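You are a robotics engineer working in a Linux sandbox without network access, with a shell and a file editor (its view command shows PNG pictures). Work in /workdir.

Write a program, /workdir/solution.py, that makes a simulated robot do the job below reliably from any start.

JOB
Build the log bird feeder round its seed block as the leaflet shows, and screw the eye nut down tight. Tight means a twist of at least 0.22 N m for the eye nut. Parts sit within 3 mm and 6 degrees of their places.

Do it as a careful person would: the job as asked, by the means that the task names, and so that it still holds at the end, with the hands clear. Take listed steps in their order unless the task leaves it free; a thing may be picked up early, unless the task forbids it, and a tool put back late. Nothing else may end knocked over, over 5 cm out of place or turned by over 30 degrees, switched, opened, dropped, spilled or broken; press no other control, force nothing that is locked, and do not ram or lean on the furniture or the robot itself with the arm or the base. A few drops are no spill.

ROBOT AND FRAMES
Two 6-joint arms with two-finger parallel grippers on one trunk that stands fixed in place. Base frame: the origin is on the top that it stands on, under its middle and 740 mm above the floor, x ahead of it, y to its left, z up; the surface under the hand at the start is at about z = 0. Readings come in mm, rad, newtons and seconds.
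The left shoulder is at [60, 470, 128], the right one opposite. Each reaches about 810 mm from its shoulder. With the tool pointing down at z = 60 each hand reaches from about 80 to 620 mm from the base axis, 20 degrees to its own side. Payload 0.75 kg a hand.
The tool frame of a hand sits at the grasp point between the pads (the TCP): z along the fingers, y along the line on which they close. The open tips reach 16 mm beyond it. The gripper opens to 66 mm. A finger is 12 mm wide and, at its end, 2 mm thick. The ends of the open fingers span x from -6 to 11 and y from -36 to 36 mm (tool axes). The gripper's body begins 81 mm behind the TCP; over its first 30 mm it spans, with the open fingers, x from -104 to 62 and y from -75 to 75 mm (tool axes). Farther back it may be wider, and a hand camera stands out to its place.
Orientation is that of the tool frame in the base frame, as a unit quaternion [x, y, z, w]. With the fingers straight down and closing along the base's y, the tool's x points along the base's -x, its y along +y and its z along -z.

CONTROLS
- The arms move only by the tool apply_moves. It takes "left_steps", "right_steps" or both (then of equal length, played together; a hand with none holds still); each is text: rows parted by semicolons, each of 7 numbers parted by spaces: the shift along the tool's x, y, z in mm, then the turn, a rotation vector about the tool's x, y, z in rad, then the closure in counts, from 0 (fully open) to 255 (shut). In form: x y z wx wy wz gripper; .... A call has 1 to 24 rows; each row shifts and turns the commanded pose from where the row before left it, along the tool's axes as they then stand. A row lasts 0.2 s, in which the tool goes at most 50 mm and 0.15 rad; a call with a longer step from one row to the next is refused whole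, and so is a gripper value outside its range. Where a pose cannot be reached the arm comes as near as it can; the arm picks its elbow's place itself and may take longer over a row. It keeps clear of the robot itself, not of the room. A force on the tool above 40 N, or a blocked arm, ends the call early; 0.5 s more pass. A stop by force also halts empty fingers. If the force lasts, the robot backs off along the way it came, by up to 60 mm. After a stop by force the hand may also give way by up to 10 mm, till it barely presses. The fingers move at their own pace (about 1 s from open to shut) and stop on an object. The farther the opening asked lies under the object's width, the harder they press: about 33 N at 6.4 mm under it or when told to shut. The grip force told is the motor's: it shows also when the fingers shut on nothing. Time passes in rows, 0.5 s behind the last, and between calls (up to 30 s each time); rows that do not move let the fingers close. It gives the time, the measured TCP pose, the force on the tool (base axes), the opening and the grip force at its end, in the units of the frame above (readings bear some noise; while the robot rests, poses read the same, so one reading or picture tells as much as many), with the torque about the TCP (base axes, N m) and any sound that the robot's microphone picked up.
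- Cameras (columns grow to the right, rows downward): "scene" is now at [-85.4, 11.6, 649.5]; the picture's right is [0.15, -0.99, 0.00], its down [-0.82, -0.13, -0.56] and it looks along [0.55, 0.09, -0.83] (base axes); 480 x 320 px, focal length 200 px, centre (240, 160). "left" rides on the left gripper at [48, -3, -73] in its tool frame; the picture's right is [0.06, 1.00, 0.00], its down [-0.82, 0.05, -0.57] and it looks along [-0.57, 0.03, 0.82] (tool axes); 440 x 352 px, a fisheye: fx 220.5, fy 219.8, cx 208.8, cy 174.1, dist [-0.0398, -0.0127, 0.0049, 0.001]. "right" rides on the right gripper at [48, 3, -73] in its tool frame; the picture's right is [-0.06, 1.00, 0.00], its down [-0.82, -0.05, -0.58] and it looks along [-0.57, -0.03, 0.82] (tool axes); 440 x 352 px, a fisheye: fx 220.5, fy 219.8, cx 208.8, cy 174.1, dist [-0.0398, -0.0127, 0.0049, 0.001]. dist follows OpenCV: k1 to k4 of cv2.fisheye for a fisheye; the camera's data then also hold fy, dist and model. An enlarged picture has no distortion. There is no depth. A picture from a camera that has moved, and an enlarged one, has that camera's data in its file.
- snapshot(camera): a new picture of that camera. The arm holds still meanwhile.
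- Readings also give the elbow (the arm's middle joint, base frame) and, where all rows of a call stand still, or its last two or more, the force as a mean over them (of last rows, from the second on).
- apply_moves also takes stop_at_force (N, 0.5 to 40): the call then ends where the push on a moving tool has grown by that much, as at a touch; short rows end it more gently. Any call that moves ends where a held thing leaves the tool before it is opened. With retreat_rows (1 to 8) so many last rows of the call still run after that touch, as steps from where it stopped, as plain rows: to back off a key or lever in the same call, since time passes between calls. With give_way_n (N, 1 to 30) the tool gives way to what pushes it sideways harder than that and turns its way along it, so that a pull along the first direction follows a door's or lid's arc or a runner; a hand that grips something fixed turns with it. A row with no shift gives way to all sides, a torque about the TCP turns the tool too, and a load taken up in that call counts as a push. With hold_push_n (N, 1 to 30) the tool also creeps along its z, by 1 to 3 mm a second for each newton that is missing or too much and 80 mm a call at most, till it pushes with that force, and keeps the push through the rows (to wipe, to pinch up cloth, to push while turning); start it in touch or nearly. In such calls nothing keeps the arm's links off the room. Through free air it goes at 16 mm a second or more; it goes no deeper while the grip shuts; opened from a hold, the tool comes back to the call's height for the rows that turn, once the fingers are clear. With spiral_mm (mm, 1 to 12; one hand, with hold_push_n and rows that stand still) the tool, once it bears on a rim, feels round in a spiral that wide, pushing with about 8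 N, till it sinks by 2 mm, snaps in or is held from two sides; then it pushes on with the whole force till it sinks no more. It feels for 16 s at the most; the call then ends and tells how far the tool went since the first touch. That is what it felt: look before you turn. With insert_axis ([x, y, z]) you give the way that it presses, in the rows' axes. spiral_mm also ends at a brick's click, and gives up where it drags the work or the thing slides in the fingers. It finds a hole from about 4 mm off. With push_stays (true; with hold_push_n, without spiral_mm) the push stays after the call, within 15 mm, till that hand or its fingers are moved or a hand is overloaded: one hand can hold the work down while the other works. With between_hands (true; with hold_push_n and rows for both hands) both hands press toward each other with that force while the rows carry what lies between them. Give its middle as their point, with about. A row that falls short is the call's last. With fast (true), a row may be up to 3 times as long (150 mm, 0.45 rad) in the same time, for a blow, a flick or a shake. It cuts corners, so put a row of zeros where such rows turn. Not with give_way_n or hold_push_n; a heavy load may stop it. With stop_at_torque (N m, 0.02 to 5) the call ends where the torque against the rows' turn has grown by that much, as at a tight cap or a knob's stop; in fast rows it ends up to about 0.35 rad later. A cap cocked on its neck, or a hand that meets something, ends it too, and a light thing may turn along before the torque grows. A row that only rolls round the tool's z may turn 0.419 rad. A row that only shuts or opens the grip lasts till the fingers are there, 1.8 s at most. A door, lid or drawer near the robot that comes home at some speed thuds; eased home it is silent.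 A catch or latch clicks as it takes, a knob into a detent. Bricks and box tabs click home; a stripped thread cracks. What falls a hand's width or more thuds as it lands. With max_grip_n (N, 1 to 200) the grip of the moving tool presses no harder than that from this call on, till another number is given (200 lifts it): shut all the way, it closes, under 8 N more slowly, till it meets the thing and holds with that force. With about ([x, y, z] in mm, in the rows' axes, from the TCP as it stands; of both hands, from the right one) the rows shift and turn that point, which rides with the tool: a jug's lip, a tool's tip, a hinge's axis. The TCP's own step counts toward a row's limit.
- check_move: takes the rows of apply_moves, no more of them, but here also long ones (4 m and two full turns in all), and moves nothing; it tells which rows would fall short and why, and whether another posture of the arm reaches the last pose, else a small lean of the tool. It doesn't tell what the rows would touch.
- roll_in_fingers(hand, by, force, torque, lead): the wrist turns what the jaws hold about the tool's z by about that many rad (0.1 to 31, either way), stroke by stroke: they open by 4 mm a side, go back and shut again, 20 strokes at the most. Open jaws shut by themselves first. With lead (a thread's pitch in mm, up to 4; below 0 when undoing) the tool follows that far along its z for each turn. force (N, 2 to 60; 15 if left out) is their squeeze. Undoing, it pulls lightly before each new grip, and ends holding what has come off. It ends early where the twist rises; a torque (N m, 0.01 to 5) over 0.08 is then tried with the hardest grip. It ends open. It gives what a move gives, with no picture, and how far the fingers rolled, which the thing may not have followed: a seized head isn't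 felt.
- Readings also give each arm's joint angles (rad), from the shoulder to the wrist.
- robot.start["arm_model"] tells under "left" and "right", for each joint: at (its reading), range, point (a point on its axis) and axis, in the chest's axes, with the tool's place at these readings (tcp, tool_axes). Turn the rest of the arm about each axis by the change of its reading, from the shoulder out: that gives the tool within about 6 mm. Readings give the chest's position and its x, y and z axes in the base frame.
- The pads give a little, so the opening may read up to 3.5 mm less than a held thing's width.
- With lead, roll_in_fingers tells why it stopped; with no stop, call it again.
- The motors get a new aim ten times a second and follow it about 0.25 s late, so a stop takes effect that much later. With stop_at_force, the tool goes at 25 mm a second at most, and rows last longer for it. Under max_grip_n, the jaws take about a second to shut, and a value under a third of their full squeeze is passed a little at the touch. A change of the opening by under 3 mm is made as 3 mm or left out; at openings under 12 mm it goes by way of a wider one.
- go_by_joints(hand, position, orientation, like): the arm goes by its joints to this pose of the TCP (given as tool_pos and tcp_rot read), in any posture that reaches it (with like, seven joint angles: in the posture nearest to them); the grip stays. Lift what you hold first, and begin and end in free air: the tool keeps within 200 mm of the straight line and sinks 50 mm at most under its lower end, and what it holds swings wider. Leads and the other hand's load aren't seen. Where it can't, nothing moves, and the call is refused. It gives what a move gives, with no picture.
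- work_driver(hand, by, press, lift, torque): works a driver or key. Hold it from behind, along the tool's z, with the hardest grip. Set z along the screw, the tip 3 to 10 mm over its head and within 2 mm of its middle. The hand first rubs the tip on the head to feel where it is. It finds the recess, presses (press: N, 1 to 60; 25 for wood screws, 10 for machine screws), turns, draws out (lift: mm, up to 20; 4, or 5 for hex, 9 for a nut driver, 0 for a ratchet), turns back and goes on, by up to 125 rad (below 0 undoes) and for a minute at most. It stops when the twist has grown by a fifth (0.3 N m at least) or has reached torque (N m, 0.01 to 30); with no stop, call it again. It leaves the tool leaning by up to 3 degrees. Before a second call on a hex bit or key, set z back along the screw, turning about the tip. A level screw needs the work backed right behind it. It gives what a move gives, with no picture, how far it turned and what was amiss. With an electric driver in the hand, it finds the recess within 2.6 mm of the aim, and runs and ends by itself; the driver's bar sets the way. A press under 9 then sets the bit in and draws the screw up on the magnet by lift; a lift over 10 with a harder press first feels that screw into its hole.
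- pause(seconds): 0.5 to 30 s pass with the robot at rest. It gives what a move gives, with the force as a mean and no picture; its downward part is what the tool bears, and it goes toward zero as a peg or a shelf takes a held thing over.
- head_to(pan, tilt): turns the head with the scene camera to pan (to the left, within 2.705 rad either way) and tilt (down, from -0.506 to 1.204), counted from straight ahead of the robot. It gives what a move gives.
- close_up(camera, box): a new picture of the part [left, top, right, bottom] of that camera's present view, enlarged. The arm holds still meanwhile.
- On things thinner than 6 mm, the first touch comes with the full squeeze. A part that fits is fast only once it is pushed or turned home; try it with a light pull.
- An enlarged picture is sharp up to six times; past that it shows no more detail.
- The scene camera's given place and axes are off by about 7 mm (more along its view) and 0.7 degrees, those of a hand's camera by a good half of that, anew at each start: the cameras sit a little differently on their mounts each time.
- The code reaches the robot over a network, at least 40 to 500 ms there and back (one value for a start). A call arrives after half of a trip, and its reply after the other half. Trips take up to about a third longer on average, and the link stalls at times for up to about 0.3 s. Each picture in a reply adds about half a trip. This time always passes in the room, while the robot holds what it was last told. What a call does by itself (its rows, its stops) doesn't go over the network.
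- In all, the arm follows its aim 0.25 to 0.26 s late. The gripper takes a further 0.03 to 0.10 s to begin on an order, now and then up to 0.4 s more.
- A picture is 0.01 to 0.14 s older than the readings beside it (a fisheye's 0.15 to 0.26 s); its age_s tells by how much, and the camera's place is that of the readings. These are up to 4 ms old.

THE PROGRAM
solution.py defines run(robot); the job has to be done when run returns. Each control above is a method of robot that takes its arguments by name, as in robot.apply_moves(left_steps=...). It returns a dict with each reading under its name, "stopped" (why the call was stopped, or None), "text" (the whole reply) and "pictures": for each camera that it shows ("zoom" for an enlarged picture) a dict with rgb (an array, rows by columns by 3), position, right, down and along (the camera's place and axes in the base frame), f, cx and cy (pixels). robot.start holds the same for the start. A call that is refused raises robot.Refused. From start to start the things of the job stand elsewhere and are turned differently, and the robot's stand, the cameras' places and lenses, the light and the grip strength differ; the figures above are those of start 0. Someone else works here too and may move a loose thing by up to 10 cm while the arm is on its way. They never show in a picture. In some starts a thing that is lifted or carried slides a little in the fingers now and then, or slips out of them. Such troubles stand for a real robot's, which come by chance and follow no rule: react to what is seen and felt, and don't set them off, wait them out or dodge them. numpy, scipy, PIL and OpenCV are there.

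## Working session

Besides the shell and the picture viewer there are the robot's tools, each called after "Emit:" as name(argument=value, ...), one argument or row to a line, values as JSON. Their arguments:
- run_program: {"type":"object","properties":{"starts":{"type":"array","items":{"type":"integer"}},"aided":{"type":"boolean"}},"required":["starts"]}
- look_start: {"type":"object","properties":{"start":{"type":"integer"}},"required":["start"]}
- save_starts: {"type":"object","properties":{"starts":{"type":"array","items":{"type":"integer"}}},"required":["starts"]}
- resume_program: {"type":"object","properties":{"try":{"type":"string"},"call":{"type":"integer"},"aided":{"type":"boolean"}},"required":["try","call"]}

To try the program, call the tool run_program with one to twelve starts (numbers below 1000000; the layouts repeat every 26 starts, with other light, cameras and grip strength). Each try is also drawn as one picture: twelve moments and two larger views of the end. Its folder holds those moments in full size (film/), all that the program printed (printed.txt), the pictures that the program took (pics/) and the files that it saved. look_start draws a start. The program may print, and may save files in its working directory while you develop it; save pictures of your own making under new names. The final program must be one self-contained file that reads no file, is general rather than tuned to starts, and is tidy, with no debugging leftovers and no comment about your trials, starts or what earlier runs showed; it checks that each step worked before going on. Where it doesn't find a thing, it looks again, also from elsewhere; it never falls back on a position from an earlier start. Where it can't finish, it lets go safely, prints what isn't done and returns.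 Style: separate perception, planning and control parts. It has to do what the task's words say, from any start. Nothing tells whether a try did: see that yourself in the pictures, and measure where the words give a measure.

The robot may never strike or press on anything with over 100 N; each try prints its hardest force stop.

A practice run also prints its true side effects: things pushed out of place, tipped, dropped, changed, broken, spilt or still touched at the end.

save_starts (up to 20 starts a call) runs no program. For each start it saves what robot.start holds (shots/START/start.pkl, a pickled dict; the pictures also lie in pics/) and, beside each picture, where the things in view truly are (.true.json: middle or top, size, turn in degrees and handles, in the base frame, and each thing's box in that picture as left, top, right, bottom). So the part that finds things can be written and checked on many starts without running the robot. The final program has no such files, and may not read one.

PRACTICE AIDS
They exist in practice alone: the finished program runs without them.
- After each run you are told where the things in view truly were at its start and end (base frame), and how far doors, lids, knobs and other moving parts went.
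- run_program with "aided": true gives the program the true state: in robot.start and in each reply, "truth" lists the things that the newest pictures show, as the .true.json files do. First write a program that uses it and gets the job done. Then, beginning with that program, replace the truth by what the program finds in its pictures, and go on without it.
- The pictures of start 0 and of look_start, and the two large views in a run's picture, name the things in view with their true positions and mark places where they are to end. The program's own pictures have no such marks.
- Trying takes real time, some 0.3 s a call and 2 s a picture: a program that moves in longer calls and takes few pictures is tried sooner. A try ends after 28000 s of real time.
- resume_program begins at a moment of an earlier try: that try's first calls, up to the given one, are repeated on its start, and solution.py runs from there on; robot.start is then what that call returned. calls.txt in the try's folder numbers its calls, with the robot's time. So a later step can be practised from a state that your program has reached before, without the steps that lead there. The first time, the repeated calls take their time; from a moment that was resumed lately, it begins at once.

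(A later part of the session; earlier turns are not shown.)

```bash
cd /workdir; sed -n 231,440p src/g_planning.py
```

```text
    def seating(self, arm, tools, widths):
        """For each grasp, the cost of seating the part with it, and the part's pose there."""
        kind, seat = self.kind, self.seat
        rise = 25.0 if kind.mouth is None else entry_height(kind, seat) + 15
        motions = [shift(z=height) for height in np.linspace(rise, kind.drop, int(rise / 45) + 2)]
        if kind is NUT:
            motions += [seat @ turn(Z, -angle) @ inverse(seat) for angle in (25, 50, 75)]
        return best_turns(arm.link, seat @ kind.seated, motions, tools, np.add(widths, 7), self.space)

    def held_seating(self, arm):
        """The cost of seating what an arm holds, and the part's pose there."""
        costs, places = self.seating(arm, inverse(arm.held.local)[None], [arm.width])
        return costs[0], places[0]

    def _takings(self, arm, part, grasps):
        kind = self.kind
        cost, places = best_turns(arm.link, part.pose @ kind.alike, [shift(z=25), np.eye(4)],
                                  kind.tools[grasps], kind.widths[grasps] + 12, self.space)
        return cost + self.costs[grasps], inverse(part.pose) @ places

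    def taking(self, parts):
        """The grip on one of these parts that leads to the seat most easily, or None."""
        kind, options = self.kind, []
        for arm in self.arms:
            later = self.seatings[arm][0]
            grasps = among_best(later + self.costs, 250)
            for part in parts if len(grasps) else ():
                cost, turns = self._takings(arm, part, grasps)
                k = np.argmin(cost + later[grasps])
                options.append(Grip(cost[k] + later[grasps[k]], arm, part, turns[k] @ kind.tools[grasps[k]], kind.widths[grasps[k]]))
        for arm in self.arms:
            if min((grip.cost for grip in options), default=np.inf) > self.HAND_OVER + self.hardness + 1.5:
                options += self._taking_to_hand_over(arm, parts)
        return cheapest(options)

    def lifting(self, parts):
        """The easiest grip on one of these parts, wherever it may lead; or None."""
        kind, options = self.kind, []
        grasps = among_best(self.costs, 600)
        for arm, part in itertools.product(self.arms, parts):
            cost, turns = self._takings(arm, part, grasps)
            k = np.argmin(cost)
            options.append(Grip(cost[k], arm, part, turns[k] @ kind.tools[grasps[k]], kind.widths[grasps[k]]))
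        return cheapest(options)

    def _taking_to_hand_over(self, giver, parts):
        kind = self.kind
        grasps = among_best(self.costs, 300)
        part, cost, turns = min(((part, *self._takings(giver, part, grasps)) for part in parts), key=lambda row: row[1].min())
        few = among_best(cost, 100)
        meeting = self.meeting(giver, kind.tools[grasps[few]], kind.widths[grasps[few]], cost[few]) if len(few) else None
        if meeting is None:
            return []
        k = few[meeting[0]]
        return [Grip(meeting[2].cost, giver, part, turns[k] @ kind.tools[grasps[k]], kind.widths[grasps[k]])]

    def meeting(self, giver, tools, widths, costs):
        """How one of the giver's grips is best handed on: its index, the part's pose and the taker's grip."""
        kind, taker = self.kind, self.arms[giver is self.arms[0]]
        later = np.tile(self.seatings[taker][0] + self.costs, len(kind.alike))
        few = among_best(later, 320)
        if not len(few):
            return None
        others, other_widths = (kind.alike[:, None] @ kind.tools).reshape(-1, 4, 4)[few], kind.widths[few % len(kind.tools)]
        places = self._meeting_places()
        mine, theirs = self._holding_costs(giver, places, tools), self._holding_costs(taker, places, others)
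        total = np.array([(column[:, None] + theirs).min(axis=0) for column in mine.T])
        total += costs[:, None] + later[few] + self._hand_gaps(tools, widths.max() + 8, others, other_widths + 10)
        for i, j in zip(*np.unravel_index(np.argsort(total, axis=None)[:600:12], total.shape)):
            for place in places[np.argsort(mine[:, i] + theirs[:, j])[:8]] if np.isfinite(total[i, j]) else ():
                if self._can_meet(giver, place @ tools[i], widths[i] + 8, taker, place @ others[j], other_widths[j] + 10):
                    return i, place, Grip(total[i, j] + self.HAND_OVER, taker, None, others[j], other_widths[j])
        return None

    def _meeting_places(self):
        """Random poses for the part in free air between the arms."""
        places = np.tile(np.eye(4), (6000, 1, 1))
        places[:, :3, :3] = Rotation.from_quat(self.random.normal(size=(len(places), 4))).as_matrix()
        places[:, :3, 3] = self.random.uniform((330, -170, 130), (500, 170, 380), (len(places), 3))
        return places[self.space.distance(carry(places, self.kind.dots[::3])).min(axis=1) > 45][:2000]

    def _holding_costs(self, arm, places, tools):
        """The cost of each grasp (columns) in each place (rows); low places are better than high ones."""
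        at = places[:, None] @ tools
        palm = self.space.distance(carry(at, [(0, 0, -150)]))[..., 0]
        return strain(arm.link, at)[1] + np.where(palm > 50, places[:, None, 2, 3] / 500, np.inf) + blindness(at) / 5

    @staticmethod
    def _hand_gaps(tools, opening, others, other_openings):
        """For each pair of grasps, a cost for the nearness of the two grippers."""
        bench = shift(440, 0, 330)
        space = Space(gripper_bodies(Body(bench), opening))
        dots = carry(others, GRIPPER.dots(other_openings)[:, ::3])
        return np.array([crowding((space.distance(carry(bench @ inverse(tool), dots)) - GRIPPER.margins[::3]).min(axis=1) / 1.5 - 2)
                         for tool in tools])

    def _can_meet(self, *hands):
        """Whether each of two hands can come to its pose, and leave it, while the other is at its own."""
        for (arm, tool, opening), (other, *there) in itertools.permutations((hands[:3], hands[3:])):
            space = Space(self.obstacles + other.bodies_at(*there))
            stations = np.array([[tool @ shift(z=-back)] for back in (0, 20, BACK_OFF)])
            if stance_costs(arm.link, stations, opening, space)[0] > 8:
                return False
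        return True


def tool_at(position, lean=0.0, toward=0.0):
    """A tool pose that points down, leaning by so many degrees toward a heading."""
    return shift(*position) @ turn(Z, toward) @ turn(Y, 180 - lean)


def near(kind):
    """The distance from which a hand's camera sees such a part well."""
    return 110.0 + 0.4 * kind.size


def plan_view(arms, place, distance, space, blockers, random):
    """An arm, and a pose of its hand from which the camera sees a place past the fingers; or None."""
    turns = np.array([tool_at((0, 0, 0), lean, toward) @ turn(Z, flip)
                      for lean in range(0, 76, 15) for toward in range(0, 360, 20) for flip in (0, 180)])
    options = []
    for arm, farther in itertools.product(arms, (1.0, 1.3, 1.7)):
        camera, tools = arm.camera.local, turns.copy()
        gaze = unit(camera[:3, 2] - 0.3 * camera[:3, 1]) * distance * farther
        tools[:, :3, 3] = place - turns[:, :3, :3] @ (camera[:3, 3] + gaze)
        back = turns[:, :3, :3] @ -gaze
        postures, cost = strain(arm.link, tools)
        cost += ((np.arccos(unit(back)[:, 2]) / DEG - 30) / 20) ** 2 + 6 * (farther - 1) + random.uniform(0, 1, len(cost))
        cost += 8 * (first_hit(blockers, place, back)[0] < 1)
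        cost += crowding(clearance(arm.link, postures, FULL_OPENING, space) / 3 - 4)
        options.append((cost.min(), arm, tools[np.argmin(cost)]))
    cost, arm, tool = min(options, key=lambda option: option[0])
    return (arm, tool) if np.isfinite(cost) else None


def search_places(world, kind):
    """Places from which to search the whole table, those first that are near where such a part was."""
    start = world.last_seen.get(kind, (world.of(PARTS_TRAY) or [world.floor])[0].position)
    places = [np.array([x, y, 20.0]) for x in (400, 600) for y in range(-500, 501, 200)]
    return [np.array([*start[:2], 20.0])] + sorted(places, key=lambda place: np.linalg.norm(place - start))


def resting_places(arm, table, obstacles, random):
    """Poses in which an arm can lay what it holds on a level top with room round it, the easiest first."""
    kind, space, count = arm.held.kind, Space(obstacles), 4000
    places = random.choice(kind.rests, count) @ random.choice(kind.alike, count)
    places[:, :3] = about(2, random.uniform(0, 2 * np.pi, count)) @ places[:, :3]
    places[:, :2, 3] += random.uniform((340, -560), (660, 560), (count, 2))
    feet = carry(places, block(kind.shape.low - 8, kind.shape.high + 8)) * (1, 1, 0)
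    reach = first_hit([table, *obstacles], 1e5 * Z, feet.reshape(-1, 3) - 1e5 * Z)[0].reshape(count, -1)
    ground = np.where(np.isfinite(reach), np.maximum(1 - reach, 0) * 1e5, 1e3)
    places[:, 2, 3] += ground[:, 0]
    places = places[(np.ptp(ground, axis=1) < 1) & (ground[:, 0] < 15)]
    places = places[space.distance(carry(places, kind.dots[::2]) + 16 * Z).min(axis=1) > 14]
    tools = shift(z=kind.drop) @ places @ inverse(arm.held.local)
    stations = np.array([shift(z=25) @ tools, tools, tools @ shift(z=-BACK_OFF)])
    cost = stance_costs(arm.link, stations, min(arm.width + 10, FULL_OPENING), space)
    cost += np.linalg.norm(places[:, :3, 3] - arm.held.position, axis=1) / 150
    return places[among_best(cost, 8)]


def rail_spots(world):
    """Poses on the rails of the tray and of the rack, with x along the rail."""
    d = DIM
    on_tray = [shift(d['tray_rail_x'] + side * d['notch_at'], d['tray_rail_y'] + along, d['rail_top']) @ turn(Z, 90)
               for side in (-1, 1) for along in (-20, 0, 20)]
    on_rack = [shift(along, row + side * d['notch_at'], d['rail_top'])
               for row in (-76, 76) for side in (-1, 1) for along in (-70, 0, 70)]
    spots = [part.pose @ spot @ half for part in world.of(PARTS_TRAY, RACK)
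             for spot in (on_rack if part.kind is RACK else on_tray) for half in spins(2)]
    return np.array(spots)


def plan_perch(arms, collar, spots, space):
    """The pinch that takes the collar to one of these spots, and the spot; or None."""
    tools, options = collar_pinches(), []
    openings, motions = np.full(len(tools), 38.0), [shift(z=20), np.eye(4)]
    for arm in arms:
        cost, places = best_turns(arm.link, collar.pose @ COLLAR.alike, motions, tools, openings, space)
        for spot in spots:
            total = cost + best_turns(arm.link, spot[None], motions, tools, openings, space)[0] + apart(spot, collar.pose)[0] / 100
            k = np.argmin(total)
            options.append((Grip(total[k], arm, collar, inverse(collar.pose) @ places[k] @ tools[k], 27.0), spot @ tools[k]))
    return min((option for option in options if np.isfinite(option[0].cost)), key=lambda option: option[0].cost, default=None)


def plan_stroke(arms, nut, space):
    """A grip on the faces of the nut's ring, and the degrees by which to turn it clockwise; or None.

    The fingers may close a little ahead of the ring. The stroke ends where it is easy for a hand to go on.
    """
    tools = np.array([half @ grasp((0, 0, DIM['ring_z']), pitch, flip, 12)
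                      for half in spins(2) for pitch in range(45, 76, 5) for flip in (0, 180)])
    angles = np.arange(0, 181, 6)
    at = (np.array([nut.pose @ turn(Z, -angle) for angle in angles])[:, None] @ tools).reshape(-1, 4, 4)
    costs = np.array([stance_costs(arm.link, np.array([at, at @ shift(z=-BACK_OFF)]), 22.0, space) + blindness(at) / 4
                      for arm in arms]).reshape(len(arms), len(angles), -1)
    options = []
    for first, last in itertools.product(range(4), range(6, len(angles) - 6)):
        cost, onward = costs[:, first:last + 1].max(axis=1), costs[:, last - 1:last + 6].max(axis=1).min()
        which, k = np.unravel_index(np.argmin(cost), cost.shape)
        total = cost[which, k] + min(onward, 6) + first ** 2 - angles[last] / 30
        options.append((Grip(total, arms[which], nut, turn(Z, -angles[first]) @ tools[k], 7.0), angles[last] - angles[first]))
    return min((option for option in options if np.isfinite(option[0].cost)), key=lambda option: option[0].cost, default=None)
```

```bash
cd /workdir; cat src/b_shapes.py src/b_tkinds.py
```

```text
# ======================================================================================
# The shapes of the parts
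# ======================================================================================

WOOD, BOARD, RED, COPPER, SEED, ROOFING, STEEL, TRAY, MAT, PAPER, BLACK, ANY = range(12)

DIM = dict(log_r=11.0, log_half=67.4, notch_at=45.0, notch_half=10.5, flat=8.0,
           floor_half=85.0, floor_top=14.0, sill_z=19.0, rod_r=2.9, rod_top=205.7, thread_z=186.0,
           seed_r=27.0, seed_half=37.5, seed_bore=4.4,
           gable_t=6.0, gable_half=67.4, gable_eave=11.2, gable_top=50.0,
           ridge_w=11.0, ridge_half=80.0, ridge_h=21.0, roof_half=78.2, roof_w=88.0, roof_drop=72.0, roof_t=6.2,
           roof_z=21.9, roof_hole=4.4,
           collar_r0=14.0, collar_r1=11.0, collar_h=9.0, collar_bore=3.75,
           boss_r=9.0, boss_h=11.0, ring_r=13.3, ring_t=3.5, ring_z=26.0,
           tray_foot=2.7, tray_top=10.7, rail_top=18.2, rack_x=115.0, rack_y=150.0, rack_rail_x=105.5, rail_half=9.5,
           tray_x=125.0, tray_y=150.0, tray_rail_x=-45.0, tray_rail_y=-110.0, tray_rail_half=38.0,
           leaf_half=210.0, leaf_back=137.0, leaf_top=263.0, leaf_t=4.0, leaf_base=193.0, leaf_rib=125.0, leaf_rib_top=0.85,
           peg_x=88.0, peg_y0=-111.0, peg_y1=-20.0, peg_y2=60.0, peg_r=2.3, peg_top=17.5,
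           tip_z=16.0, tip_a=-1.7, tip_b=8.4, tip_t=1.55, fa=-17.4, fb=17.4, fi=4.35, fo=21.6)


def log_pieces(top_notches=True, lower=-np.inf):
    """Corner sets of a log along x, with a flat notch above and below near each end."""
    d = DIM
    whole = circle(d['log_r'])
    cut = []
    for a, b in zip(whole, np.roll(whole, -1, axis=0)):
        top = d['flat'] if top_notches else np.inf
        if -d['flat'] <= a[1] <= top:
            cut.append(a)
        for level in (-d['flat'], top):
            if (a[1] - level) * (b[1] - level) < 0:
                cut.append(a + (b - a) * (level - a[1]) / (b[1] - a[1]))
    inner, outer = d['notch_at'] - d['notch_half'], d['notch_at'] + d['notch_half']
    stops = [-d['log_half'], -outer, -inner, inner, outer, d['log_half']]
    pieces = [extrude(cut if k % 2 else whole, 0, stops[k], stops[k + 1]) for k in range(5)]
    for piece in pieces:
        piece[:, 2] = np.maximum(piece[:, 2], lower)
    return pieces


def log_shape():
    return Shape([Solid(p, WOOD) for p in log_pieces()])


def gable_shape():
    d = DIM
    h = d['gable_half']
    board = extrude([(-h, 0), (h, 0), (h, d['gable_eave']), (0, d['gable_top']), (-h, d['gable_eave'])],
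                    1, -d['gable_t'], d['gable_t'])
    return Shape([Solid(p, WOOD) for p in log_pieces(top_notches=False)] + [Solid(board, RED)])


def floor_shape():
    d = DIM
    h = d['floor_half']
    solids = [Solid(block((-h, -h, 0), (h, h, d['floor_top'])), BOARD),
              Solid(extrude(circle(d['rod_r'], 16), 2, d['floor_top'], d['rod_top']), STEEL)]
    for side in (-1, 1):
        solids += [Solid(p + (0, side * d['notch_at'], d['sill_z']), WOOD)
                   for p in log_pieces(lower=d['floor_top'] - d['sill_z'] - 0.5)]
    return Shape(solids)


def seed_shape():
    d = DIM
    h = d['seed_half']
    return Shape([Solid(extrude(circle(d['seed_r'], 48), 2, -h, h), SEED)],
                 rim_marks(d['seed_bore'], h, 1) + rim_marks(d['seed_bore'], -h, -1))


def roof_shape():
    """The ridge runs along x; the origin is the middle of the hole in its top face."""
    d = DIM
    solids = [Solid(block((-d['ridge_half'], -d['ridge_w'], -d['ridge_h']), (d['ridge_half'], d['ridge_w'], 0)), WOOD)]
    inner = np.array([d['ridge_w'], -d['roof_z']])
    slope = unit(np.array([d['roof_w'], -d['roof_drop'] + 0.87 * d['roof_t']]) - inner)
    down = np.array([slope[1], -slope[0]]) * d['roof_t']
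    outer = inner + slope * (d['roof_w'] - inner[0]) / slope[0]
    for side in (-1, 1):
        section = np.array([inner, outer, outer + down, inner + down]) * (side, 1)
        solids.append(Solid(extrude(section, 0, -d['roof_half'], d['roof_half']), ROOFING))
    return Shape(solids, rim_marks(d['roof_hole'], 0, 1))


def collar_shape():
    """The origin is the middle of the wide face."""
    d = DIM
    cone = np.vstack([np.insert(circle(d['collar_r0']), 2, 0, axis=1),
                      np.insert(circle(d['collar_r1']), 2, d['collar_h'], axis=1)])
    return Shape([Solid(cone, COPPER)],
                 rim_marks(d['collar_bore'], d['collar_h'], 1) + rim_marks(d['collar_bore'], 0, -1), step=2.0)


def nut_shape():
    """The origin is the mouth of the thread; the ring stands in the x-z plane."""
    d = DIM
    solids = [Solid(extrude(circle(d['boss_r']), 2, 0, d['boss_h']), STEEL)]
    tube = np.insert(circle(d['ring_t'], 16), 2, 0, axis=1) + (d['ring_r'], 0, 0)
    cuts = [carry(shift(z=d['ring_z']) @ turn(Y, a), tube) for a in np.linspace(0, 360, 25)]
    solids += [Solid(np.vstack(pair), STEEL) for pair in zip(cuts, cuts[1:])]
    return Shape(solids, step=2.0)


def rack_shape(loaded=False):
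    d = DIM
    solids = [Solid(block((-d['rack_x'], -d['rack_y'], d['tray_foot']), (d['rack_x'], d['rack_y'], d['tray_top'])), TRAY)]
    for y in (a + b * d['notch_at'] for a in (-76, 76) for b in (-1, 1)):
        solids.append(Solid(block((-d['rack_rail_x'], y - d['rail_half'], d['tray_top']),
                                  (d['rack_rail_x'], y + d['rail_half'], d['rail_top'])), TRAY))
    for x, y in itertools.product(range(-88, 89, 44), (-76, 76)) if loaded else ():
        log = extrude(circle(d['log_r'], 16) + (x, d['rail_top'] + d['flat']), 1, y - d['log_half'], y + d['log_half'])
        solids.append(Solid(log, WOOD))
    return Shape(solids, step=4.0)


def tray_shape():
    d = DIM
    solids = [Solid(block((-d['tray_x'], -d['tray_y'], d['tray_foot']), (d['tray_x'], d['tray_y'], d['tray_top'])), TRAY)]
    y, h = d['tray_rail_y'], d['tray_rail_half']
    for x in (d['tray_rail_x'] + b * d['notch_at'] for b in (-1, 1)):
        solids.append(Solid(block((x - d['rail_half'], y - h, d['tray_top']), (x + d['rail_half'], y + h, d['rail_top'])), TRAY))
    for y in (d['peg_y0'], d['peg_y1'], d['peg_y2']):
        solids.append(Solid(extrude(circle(d['peg_r'], 12) + (d['peg_x'], y), 2, d['tray_top'], d['peg_top']), TRAY))
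    return Shape(solids, step=4.0)


def leaflet_shape():
    """The sheet leans back from its foot line, which runs along y through the origin."""
    d = DIM
    section = [(0, 0), (-d['leaf_t'], 0), (-d['leaf_back'], d['leaf_top']), (-d['leaf_back'] - d['leaf_t'], d['leaf_top'] - 1)]
    rib = [(-d['leaf_t'], 0), (10 - d['leaf_base'], 0), np.multiply(section[-1], d['leaf_rib_top'])]
    pieces = [extrude(section, 1, -d['leaf_half'], d['leaf_half']),
              block((-d['leaf_base'], -d['leaf_half'], 0), (-d['leaf_t'], d['leaf_half'], 2))]
    pieces += [extrude(rib, 1, side * d['leaf_rib'] - 2, side * d['leaf_rib'] + 2) for side in (-1, 1)]
    return Shape([Solid(piece, PAPER) for piece in pieces], step=6.0)


def finger_sections(side):
    d = DIM
    rows = [(d['tip_z'], d['tip_a'], d['tip_b'], 0.0, d['tip_t']), (-29.0, d['fa'], d['fb'], d['fi'], d['fo']),
            (-41.0, -22.0, 29.0, 5.3, 26.0), (-56.0, -25.0, 30.0, 6.5, 28.0), (-77.0, -17.0, 22.0, 6.5, 28.0)]
    return [block((a, inner, z), (b, outer, z)) * (1, side, 1) for z, a, b, inner, outer in rows]


def fingertip_shape(side):
    return Shape([Solid(np.vstack(finger_sections(side)[:2]), BLACK)], step=2.0, creases=False)


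def finger_root_shape(side):
    sections = finger_sections(side)
    return Shape([Solid(np.vstack(pair), BLACK) for pair in zip(sections[1:], sections[2:])], step=6.0)


def palm_shape():
    boxes = [((-17, -76, -102), (23, 76, -77)), ((-35, -30, -142), (20, 30, -98)),
             ((-108, -24, -142), (-34, 24, -95)), ((-35, -35, -215), (35, 35, -140)),
             ((20, -9, -97), (62, 9, -74))]
    return Shape([Solid(block(*b), BLACK) for b in boxes], step=8.0)


def limb_shape():
    """The upper arm or the forearm, along z from the joint that carries it."""
    return Shape([Solid(extrude(circle(42, 8), 2, -20, 320), BLACK)], step=12.0)


# ======================================================================================
# The kinds of parts: where they belong, how they can lie, and how they can be held
# ======================================================================================

TIPS = {side: fingertip_shape(side) for side in (-1, 1)}
ROOTS = {side: finger_root_shape(side) for side in (-1, 1)}
PALM, LIMB = palm_shape(), limb_shape()
PAD_X = 3.3
FULL_OPENING = 66.0


def grasp(point, pitch, flip, depth, yaw=0.0, roll=0.0):
    """A tool pose that closes along y on a point, leaning toward +x by pitch.

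    The fingertips reach depth beyond the point. With flip 0 the camera is on the upper side.
    """
    return (shift(*point) @ turn(Z, yaw) @ turn(X, roll) @ turn(Y, 180 + pitch) @ turn(Z, flip)
            @ shift(x=-PAD_X, z=depth - DIM['tip_z']))


class Kind:
    """What all parts of one kind share.

    count: how many there are; rests: the ways it can lie, and wobble: by how many degrees they
    may be off; alike: the turns that leave it looking the same; seated: those that its seat
    allows; grasps: rows of tool pose, width between the fingers and cost; squeeze: the grip force;
    mouth: the height at which the rod enters it; drop: from how high over its place it is let go;
    looks: the shape that it is recognised by; mix_ups: the turns that are hard to tell from afar.
    """

    def __init__(self, name, shape, count=1, rests=(), wobble=0.05, alike=(np.eye(4),), seated=None,
                 grasps=(), squeeze=20.0, mouth=None, drop=0.0, looks=None, mix_ups=()):
        self.name, self.shape, self.count, self.wobble, self.squeeze = name, shape, count, wobble, squeeze
        self.mouth, self.drop, self.looks, self.mix_ups = mouth, drop, looks or shape, mix_ups
        self.rests = np.array([shift(z=-carry(rest, shape.corners)[:, 2].min()) @ rest for rest in rests] or [np.eye(4)])
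        self.alike = np.array(alike)
        self.seated = self.alike if seated is None else np.array(seated)
        self.tools, self.widths, self.costs = (np.array([row[k] for row in grasps]) for k in range(3))
        self.centre, self.size = (shape.low + shape.high) / 2, np.max(shape.high - shape.low)
        self.dots = shape.dots(np.clip(self.size / 14, 4, 10))


def spins(count):
    return [turn(Z, 360 * k / count) for k in range(count)]


def either_way_up(turns):
    return turns + [t @ turn(X, 180) for t in turns]


def log_grasps():
    return [(grasp((along, 0, 0), pitch, flip, depth, roll=roll), 22.0,
             (along / 32) ** 2 + (roll / 25) ** 2 + (pitch / 50) ** 2 + (9 - depth) / 4)
            for along in (0, 12, 22, 30, 60) for pitch in (-30, -15, 0, 15, 25, 32, 39, 46, 54)
            for roll in (-50, -40, -30, -20, -10, 0, 10, 20, 30, 40, 50) for flip in (0, 180) for depth in (5, 8)]


def gable_grasps():
    by_faces = [(grasp((along, 0, 25 - 0.2 * along), pitch, flip, 7), 12.0, (along / 20) ** 2 + (pitch / 50) ** 2)
                for along in (0, 12, 24) for pitch in range(-60, 61, 6) for flip in (0, 180)]
    by_peak = [(grasp((0, 0, 19.5), pitch, flip, 3, roll=roll), 60.0, 4.0 + (pitch / 20) ** 2)
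               for roll in (-90, -84, 84, 90) for pitch in range(-30, 31, 10) for flip in (0, 180)]
    return by_faces + by_peak


def seed_grasps():
    return [(grasp((0, 0, height), pitch, flip, depth), 54.0, ((pitch - 60) / 30) ** 2 + (9 - depth) / 4 + height / 40)
            for height in (0, 12, 24) for pitch in range(42, 91, 6) for flip in (0, 180) for depth in (5, 9)]


def roof_grasps():
    return [(grasp((along, 0, -10), pitch, flip, 6), 22.0, (along / 25) ** 2 + (pitch / 60) ** 2)
            for along in (0, 12, 24, 40) for pitch in range(24, 85, 6) for flip in (0, 180)]


def collar_grasps():
    """By the rim, with the fingertips reaching past it."""
    from_above = [(shift(x=-2.5) @ grasp((0, 0, 5 * np.sin(pitch * DEG) - 3.5), pitch, flip, 0), 27.0, ((pitch - 30) / 20) ** 2)
                  for pitch in range(20, 56, 5) for flip in (0, 180)]
    from_below = [(grasp((0, 0, 2), pitch, flip, 2), 27.0, 3.0) for pitch in (150, 165, 180) for flip in (0, 180)]
    return from_above + from_below


def collar_pinches():
    """By the cone, where the collar stands on a flat top."""
    return np.array([shift(x=-4) @ grasp((0, 0, 5 * np.sin(pitch * DEG) + 3), pitch, flip, 0)
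                     for pitch in range(10, 41, 5) for flip in (0, 180)])


def nut_grasps():
    by_boss = [(grasp((0, 0, 4.5), pitch, flip, depth, yaw=yaw), 18.0, 0.5 + (6 - depth) / 3)
               for yaw in (-90, 90) for pitch in range(70, 131, 6) for flip in (0, 180) for depth in (3, 6)]
    by_ring = [(grasp((0, 0, DIM['ring_z']), pitch, flip, depth), 7.0, ((pitch - 35) / 30) ** 2 + (10 - depth) / 8)
               for pitch in range(20, 66, 5) for flip in (0, 180) for depth in (0, 10)]
    return by_boss + by_ring


UPRIGHT = np.eye(4)
FLOOR = Kind('floor', floor_shape(), alike=spins(2))
RACK = Kind('log rack', rack_shape(), alike=spins(2), looks=rack_shape(loaded=True))
PARTS_TRAY = Kind('tray', tray_shape())
LEAFLET = Kind('leaflet', leaflet_shape())
SEED_BLOCK = Kind('seed block', seed_shape(), 1, [UPRIGHT, turn(X, 90)], 4.0, either_way_up(spins(36)),
                  grasps=seed_grasps(), squeeze=12.0, mouth=-DIM['seed_half'])
LOG = Kind('log', log_shape(), 10, [UPRIGHT], 3.0, either_way_up(spins(2)), grasps=log_grasps(),
           mix_ups=[turn(X, angle) for angle in range(15, 180, 15)])
GABLE = Kind('gable', gable_shape(), 2, [UPRIGHT, turn(X, 96)], 5.0, spins(2), grasps=gable_grasps())
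ROOF = Kind('roof', roof_shape(), 1, [UPRIGHT], 5.0, spins(2), grasps=roof_grasps(), squeeze=30.0, mouth=-DIM['ridge_h'])
COLLAR = Kind('collar', collar_shape(), 1, [UPRIGHT, turn(X, 180), turn(X, 108.4)], 4.0, spins(36), grasps=collar_grasps(),
              squeeze=15.0, mouth=0.0, drop=8.0, mix_ups=[shift(z=DIM['collar_h']) @ turn(X, 180)])
NUT = Kind('eye nut', nut_shape(), 1, [UPRIGHT, turn(X, 100)], 10.0, spins(2), seated=spins(36), grasps=nut_grasps(),
           mouth=0.0)
KINDS = (LEAFLET, RACK, FLOOR, GABLE, ROOF, PARTS_TRAY, SEED_BLOCK, LOG, COLLAR, NUT)
FIXTURES = (LEAFLET, FLOOR, PARTS_TRAY, RACK)


def assembly():
    """The leaflet's steps: each a kind of part and its seats in the floor's frame."""
    d = DIM
    steps = [(SEED_BLOCK, [shift(z=d['floor_top'] + d['seed_half'] + 1)])]
    for layer in range(1, 7):
        height = d['sill_z'] + 2 * d['flat'] * layer
        seats = [turn(Z, 90 * (layer % 2)) @ shift(0, side * d['notch_at'], height) for side in (-1, 1)]
        steps.append((LOG if layer < 6 else GABLE, seats))
    ridge = height + d['gable_top'] + 23.0
    return steps + [(ROOF, [shift(z=ridge) @ turn(Z, 90)]), (COLLAR, [shift(z=ridge)]), (NUT, [shift(z=d['rod_top'])])]


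STEPS = assembly()
NUT_DOWN = STEPS[-2][1][0][2, 3] + DIM['collar_h']
```

```bash
cd /workdir; cat src/d_search.py; cat src/f_kinematics.py
```

```text
# ======================================================================================
# Perception: finding the parts
# ======================================================================================

def find_table(view):
    """The table, as the outline of the patches of mat at its level."""
    points = np.moveaxis(np.mgrid[0:800:4, -800:800:4, 0:1][..., 0], 0, -1)
    pixels = view.project(points)
    mat = (view.shows(pixels) & (view.likeness(pixels, MAT) > 0.3)).astype(np.uint8)
    patch = points[cv2.morphologyEx(mat, cv2.MORPH_OPEN, np.ones((6, 6))) > 0][:, :2]
    corners = cv2.approxPolyDP(cv2.convexHull(patch.astype(np.float32)), 6, True)[:, 0]
    return Body(np.eye(4), Backdrop([Solid(extrude(corners, 2, -2, 0), MAT)], step=40.0))


def surroundings(table):
    """The room that the arms keep out of: the furniture beside the table, and the mast of the head."""
    low, high = table.shape.low[1] - 25, table.shape.high[1] + 50
    boxes = [((0, low - 300, 0), (900, low, 230)), ((0, high, 0), (900, high + 300, 230)), ((0, -280, 0), (110, 280, 600))]
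    return Body(np.eye(4), Shape([Solid(block(*box), ANY) for box in boxes], step=200.0))


def rest_belief(kind, height=None, slip=6.0, swing=8.0):
    """The information about a part that lies somewhere near here, on a level top."""
    wobble = kind.wobble
    return information((slip, slip, height or min(0.05 + wobble / 2, 2.0)), (wobble, wobble, swing))


def lower(part, eye, grounds):
    """Level a part, and slide it along the line of sight till it rests on the grounds or on the table."""
    ups = (part.kind.rests[:, None] @ part.kind.alike)[..., 2, :3].reshape(-1, 3) @ part.pose[:3, :3].T
    part.pose = nudge(part.pose, np.array([0, 0, 0, *np.cross(ups[np.argmax(ups[:, 2])], Z)]))
    play = np.array([(x, y, 0.0) for x, y in itertools.product((-4, -2, 0, 2, 4), repeat=2)])
    for _ in range(2):
        gap = part.position[2]
        if part.kind not in FIXTURES:
            edges = carry(part.pose, part.shape.points)
            dots = (edges[np.argsort(edges[:, 2])[:len(edges) // 2:2]] + play[:, None]).reshape(-1, 3)
            above = part.position + 1e5 * Z
            gaps = np.minimum((first_hit(grounds, above, dots - above)[0] - 1) * 1e5, dots[:, 2])
            gap = np.where(gaps > gaps.mean() - 60, gaps, np.inf).reshape(len(play), -1).min(axis=1).max()
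        ray = part.position - eye
        part.pose = shift(*(ray * -gap / ray[2])) @ part.pose


class Search:
    """Finds parts in a view, where they explain its colours better than the known bodies do."""

    PITCH = 2
    SAMPLES = 160

    def __init__(self, view, table, known, seed):
        self.view, self.table, self.known = view, table, []
        self.random = np.random.default_rng(seed)
        self.size = view.size // self.PITCH
        self.pixels = np.mgrid[:self.size[1], :self.size[0]][::-1].reshape(2, -1).T * self.PITCH
        self.rays = view.rays(self.pixels)
        self.likeness = LIKENESS[view.colour[self.pixels[:, 1], self.pixels[:, 0]]]
        self.reach, self.material = np.full(len(self.rays), np.inf), np.full(len(self.rays), ANY)
        self.glint, self.speckle = self._contrast(31, 3, 0.2), self._contrast(5, 11, 0.04)
        for body in (table, *known):
            self.add(body)

    def _contrast(self, wide, blur, full):
        """How much each pixel's brightness stands out from that of a window so wide, from 0 to 1."""
        grey = self.view.rgb.mean(axis=2).astype(np.uint8)
        contrast = cv2.blur(np.abs(np.log((grey + 8.0) / (cv2.medianBlur(grey, wide) + 8.0))), (blur, blur))
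        return np.minimum(contrast[self.pixels[:, 1], self.pixels[:, 0]] / full, 1)

    def add(self, body):
        self.known.append(body)
        reach, material = first_hit([body], self.view.position, self.rays)
        closer = reach < self.reach
        self.reach[closer], self.material[closer] = reach[closer], material[closer]
        self.gains = None

    def _gains(self):
        """For each pixel and material, how much better it would explain the pixel.

        Steel glints and seed is speckled; what the leaflet shows does not count.
        """
        expected = np.where(self.material == ANY, 0.6, self.likeness[np.arange(len(self.rays)), self.material])
        gains = self.likeness - expected[:, None]
        gains[:, SEED] = self.likeness[:, SEED] * self.speckle ** 2 - expected
        grey = self.likeness[:, [STEEL, TRAY, MAT, BLACK]].max(axis=1)
        bare = np.isin(self.material, (TRAY, MAT, BOARD, ANY)).astype(np.uint8).reshape(self.size[::-1])
        glint = self.glint * cv2.erode(bare, np.ones((7, 7))).ravel()
        gains[:, STEEL] = grey * glint - expected * (1 - 0.7 * glint)
        gains[self.material == PAPER] = 0
        return gains

    def gain(self, kind, poses):
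        """For each pose, how much better such a part there would explain the colours (-1 to 1)."""
        shape, few = kind.looks, slice(self.SAMPLES * (4 if kind in FIXTURES else 1))
        points = carry(poses, shape.skin[few])
        toward = self.view.position - points
        distance = np.linalg.norm(toward, axis=-1)
        weight = np.maximum(np.sum(toward * (shape.skin_normals[few] @ np.swapaxes(poses[:, :3, :3], 1, 2)), axis=-1), 0)
        pixels = self.view.project(points)
        cell = np.clip(pixels / self.PITCH + 0.5, 0, self.size - 1).astype(int) @ (1, self.size[0])
        seen = self.view.shows(pixels) & (distance < self.reach[cell] + (0 if kind in FIXTURES else 25))
        return np.sum(self.gains[cell, shape.skin_materials[few]] * weight * seen, axis=1) / (weight.sum(axis=1) + 1e-9)

    def guesses(self, kind, rest, tries=5000, keep=60):
        """The best few poses of a part that lies in this way: random guesses, bred toward more gain."""
        shape, random = kind.looks, self.random
        merit = np.maximum(self.gains[:, np.unique(shape.skin_materials)].max(axis=1) - 0.2, 0) ** 2
        merit = merit * (self.material != ANY) + 1e-9
        picks = random.choice(len(merit), tries, p=merit / merit.sum())
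        pixels, poses = self.pixels[picks], np.tile(rest, (tries, 1, 1))
        if kind not in FIXTURES:
            behind = self.view.position[2] + self.rays[picks, 2] * np.minimum(self.reach[picks], 1e4)
            poses[:, 2, 3] += np.where(np.arange(tries) % 3, 10, np.clip(behind, 0, 200))
        poses[:, :3] = about(2, random.uniform(0, 2 * np.pi, tries)) @ poses[:, :3]
        spots = np.einsum('nij,nj->ni', poses[:, :3, :3], random.choice(shape.skin, tries)) + poses[:, :3, 3]
        poses[:, :3, 3] += self.view.on_level(pixels, spots[:, 2:]) - spots
        size = kind.size
        for spread in (1.0, 0.6, 0.35, 0.2, 0.1):
            poses = self._best(kind, poses, keep, size * spread / 8)[0]
            young = np.repeat(poses, 16, axis=0)
            young[:, :3, :3] = about(2, random.normal(size=len(young)) * 25 * DEG * spread) @ young[:, :3, :3]
            young[:, :2, 3] += random.normal(size=(len(young), 2)) * size / 8 * spread
            poses = np.vstack([poses, young])
            keep = keep * 3 // 4
        return self._best(kind, poses, 6, size / 6)

    def _best(self, kind, poses, count, spacing):
        """The poses with the most gain, of which no two put the part in nearly the same place."""
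        gain = self.gain(kind, poses)
        marks = carry(poses[:, None] @ kind.alike, kind.shape.high[None])[:, :, 0]
        chosen, left = [], np.argsort(-gain)
        while len(left) and len(chosen) < count:
            chosen.append(left[0])
            left = left[np.maximum(np.linalg.norm(marks[left] - marks[left[0], 0], axis=2).min(axis=1),
                                   np.linalg.norm(poses[left, :3, 3] - poses[left[0], :3, 3], axis=1)) > spacing]
        return poses[chosen], gain[chosen]

    def find(self, kind):
        """The likeliest further part of this kind, and the share of its outline that the view bears out."""
        if self.gains is None:
            self.gains = self._gains()
        guesses = [guess for rest in kind.rests for guess in zip(*self.guesses(kind, rest))]
        guesses.sort(key=lambda guess: -guess[1])
        best, merit, support = None, 0.0, 0.0
        for where, gain in guesses:
            if gain < max(0.1, 0.6 * guesses[0][1]) or support > 0.85:
                break
            body = Body(where, kind.looks)
            fit = Fit([(self.view, [body], self.known)], {body: rest_belief(kind, 12.0, 10.0)})
            fit.run((12.0, 6.0, 3.0, 1.5)[kind not in FIXTURES:])
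            share, gain = fit.support(body)[0], self.gain(kind, body.pose[None])[0]
            on_table = self.table.shape.distance(body.position[None] * (1, 1, 0))[0] < 40 + kind.size / 2
            if on_table and gain > 0.1 and share * gain ** 0.5 > merit:
                best, merit, support = Part(kind, body.pose), share * gain ** 0.5, share
        return best, support


class World:
    """What is known of the things on the table. It is stale when something is not where it was."""

    def __init__(self):
        self.table, self.room, self.parts, self.stale = None, None, [], False
        self.last_seen, self.searches = {}, 0

    def of(self, *kinds):
        return [part for part in self.parts if part.kind in kinds]

    def loose(self, *kinds):
        """The parts that still lie about."""
        return [part for part in self.of(*kinds or KINDS) if part.parent is None and part.kind not in FIXTURES]

    def lacks(self, kind):
        return len(self.of(kind)) < kind.count

    @property
    def floor(self):
        return next(iter(self.of(FLOOR)), None)

    def feeder(self):
        """The floor, and the parts that sit on it."""
        return [self.floor] + [part for part in self.parts if part.parent is self.floor]

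    def on_seat(self, kind, seat):
        return [part for part in self.of(kind) if part.parent is self.floor and apart(part.local, seat)[0] < 14]

    def open_steps(self):
        """The steps that have empty seats: each a kind of part and those seats."""
        steps = [(kind, [seat for seat in seats if not self.on_seat(kind, seat)]) for kind, seats in STEPS]
        return [step for step in steps if step[1]]

    def doubt_top(self):
        """Cast doubt on the parts of the last step that has been begun."""
        layers = [[part for seat in seats for part in self.on_seat(kind, seat)] for kind, seats in STEPS]
        for part in next((layer for layer in layers[::-1] if layer), ()):
            part.sure = False

    def forget(self, part):
        self.last_seen[part.kind] = part.middle
        self.parts.remove(part)

    def discover(self, view, kinds, blockers, bars):
        """Add and return the lacking parts of these kinds that the view shows; the bars are ever lower shares of outline."""
        count = len(self.parts)
        for bar in bars:
            lacking = [kind for kind in kinds if self.lacks(kind)]
            self.searches += 1
            search = lacking and Search(view, self.table, [*self.parts, *blockers], self.searches)
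            for kind in lacking:
                while self.lacks(kind):
                    part, support = search.find(kind)
                    if support < bar:
                        break
                    search.add(part)
                    self.parts.append(part)
        return self.parts[count:]


# ======================================================================================
# Planning: the arm
# ======================================================================================

def about(axis, angles):
    """Rotation matrices about base axis 0, 1 or 2, for an array of angles."""
    a, b = (axis + 1) % 3, (axis + 2) % 3
    out = np.zeros((*np.shape(angles), 3, 3))
    out[..., axis, axis] = 1
    out[..., a, a] = out[..., b, b] = np.cos(angles)
    out[..., b, a] = np.sin(angles)
    out[..., a, b] = -np.sin(angles)
    return out


class Linkage:
    """One arm's links. Its joints: waist, shoulder, elbow, forearm roll, wrist pitch, wrist roll."""

    REAL = [0, 1, 3, 4, 5, 6]
    UPPER = np.array([60.0, 0.0, 300.0])
    FOREARM = 300.0
    HAND = 199.7

    def __init__(self, model, chest):
        self.shoulder, self.lean, self.zero = np.add(model['point'][1], chest), np.eye(3), np.zeros(6)
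        self.mirror = np.sign(model['axis'][0][2])
        self.signs = np.array([self.mirror, 1, 1, self.mirror, 1, self.mirror])
        self.low, self.high = np.array(model['range'])[self.REAL].T

    def frames(self, joints):
        """Elbow, wrist, tool pose and joint axes, for an array of postures."""
        q = (joints + self.zero) * self.signs
        waist = self.lean @ about(2, q[..., 0])
        upper = waist @ about(1, q[..., 1])
        fore = upper @ about(1, q[..., 2]) @ about(2, q[..., 3])
        hand = fore @ about(1, q[..., 4]) @ about(2, q[..., 5])
        elbow = self.shoulder + upper @ self.UPPER
        wrist = elbow + fore[..., 2] * self.FOREARM
        tool = np.zeros((*q.shape[:-1], 4, 4))
        tool[..., :3, :3], tool[..., :3, 3], tool[..., 3, 3] = hand, wrist + hand[..., 2] * self.HAND, 1
        axes = np.stack([waist[..., 2], waist[..., 1], waist[..., 1], fore[..., 2], fore[..., 1], hand[..., 2]], axis=-2)
        return elbow, wrist, tool, axes * self.signs[:, None]

    def tool(self, joints):
        return self.frames(joints)[2]

    def jacobian(self, joints):
        """The tool's twist for a unit turn of each joint, as columns."""
        elbow, wrist, tool, axes = self.frames(joints)
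        pivots = np.array([self.shoulder, self.shoulder, elbow, wrist, wrist, wrist])
        return np.vstack([np.cross(axes, tool[:3, 3] - pivots).T, axes.T])

    def postures(self, tools):
        """Joint angles for an array of tool poses, and how far the wrist is from the shoulder."""
        wrist = (tools[..., :3, 3] - tools[..., :3, 2] * self.HAND - self.shoulder) @ self.lean
        stretch = np.linalg.norm(wrist, axis=-1)
        upper, crank = np.linalg.norm(self.UPPER), np.arctan2(self.UPPER[0], self.UPPER[2])
        bend = np.arccos(np.clip((stretch ** 2 - upper ** 2 - self.FOREARM ** 2) / (2 * upper * self.FOREARM), -1, 1))
        waist = np.arctan2(wrist[..., 1], wrist[..., 0])
        shoulder = (np.arctan2(np.hypot(wrist[..., 0], wrist[..., 1]), wrist[..., 2]) - crank
                    - np.arctan2(self.FOREARM * np.sin(bend), upper + self.FOREARM * np.cos(bend)))
        elbow = bend + crank
        rest = np.swapaxes(self.lean @ about(2, waist) @ about(1, shoulder + elbow), -1, -2) @ tools[..., :3, :3]
        joints = [waist, shoulder, elbow, np.arctan2(rest[..., 1, 2], rest[..., 0, 2]),
                  np.arccos(np.clip(rest[..., 2, 2], -1, 1)), np.arctan2(rest[..., 2, 1], -rest[..., 2, 0])]
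        return np.stack(joints, axis=-1) * self.signs - self.zero, stretch
```

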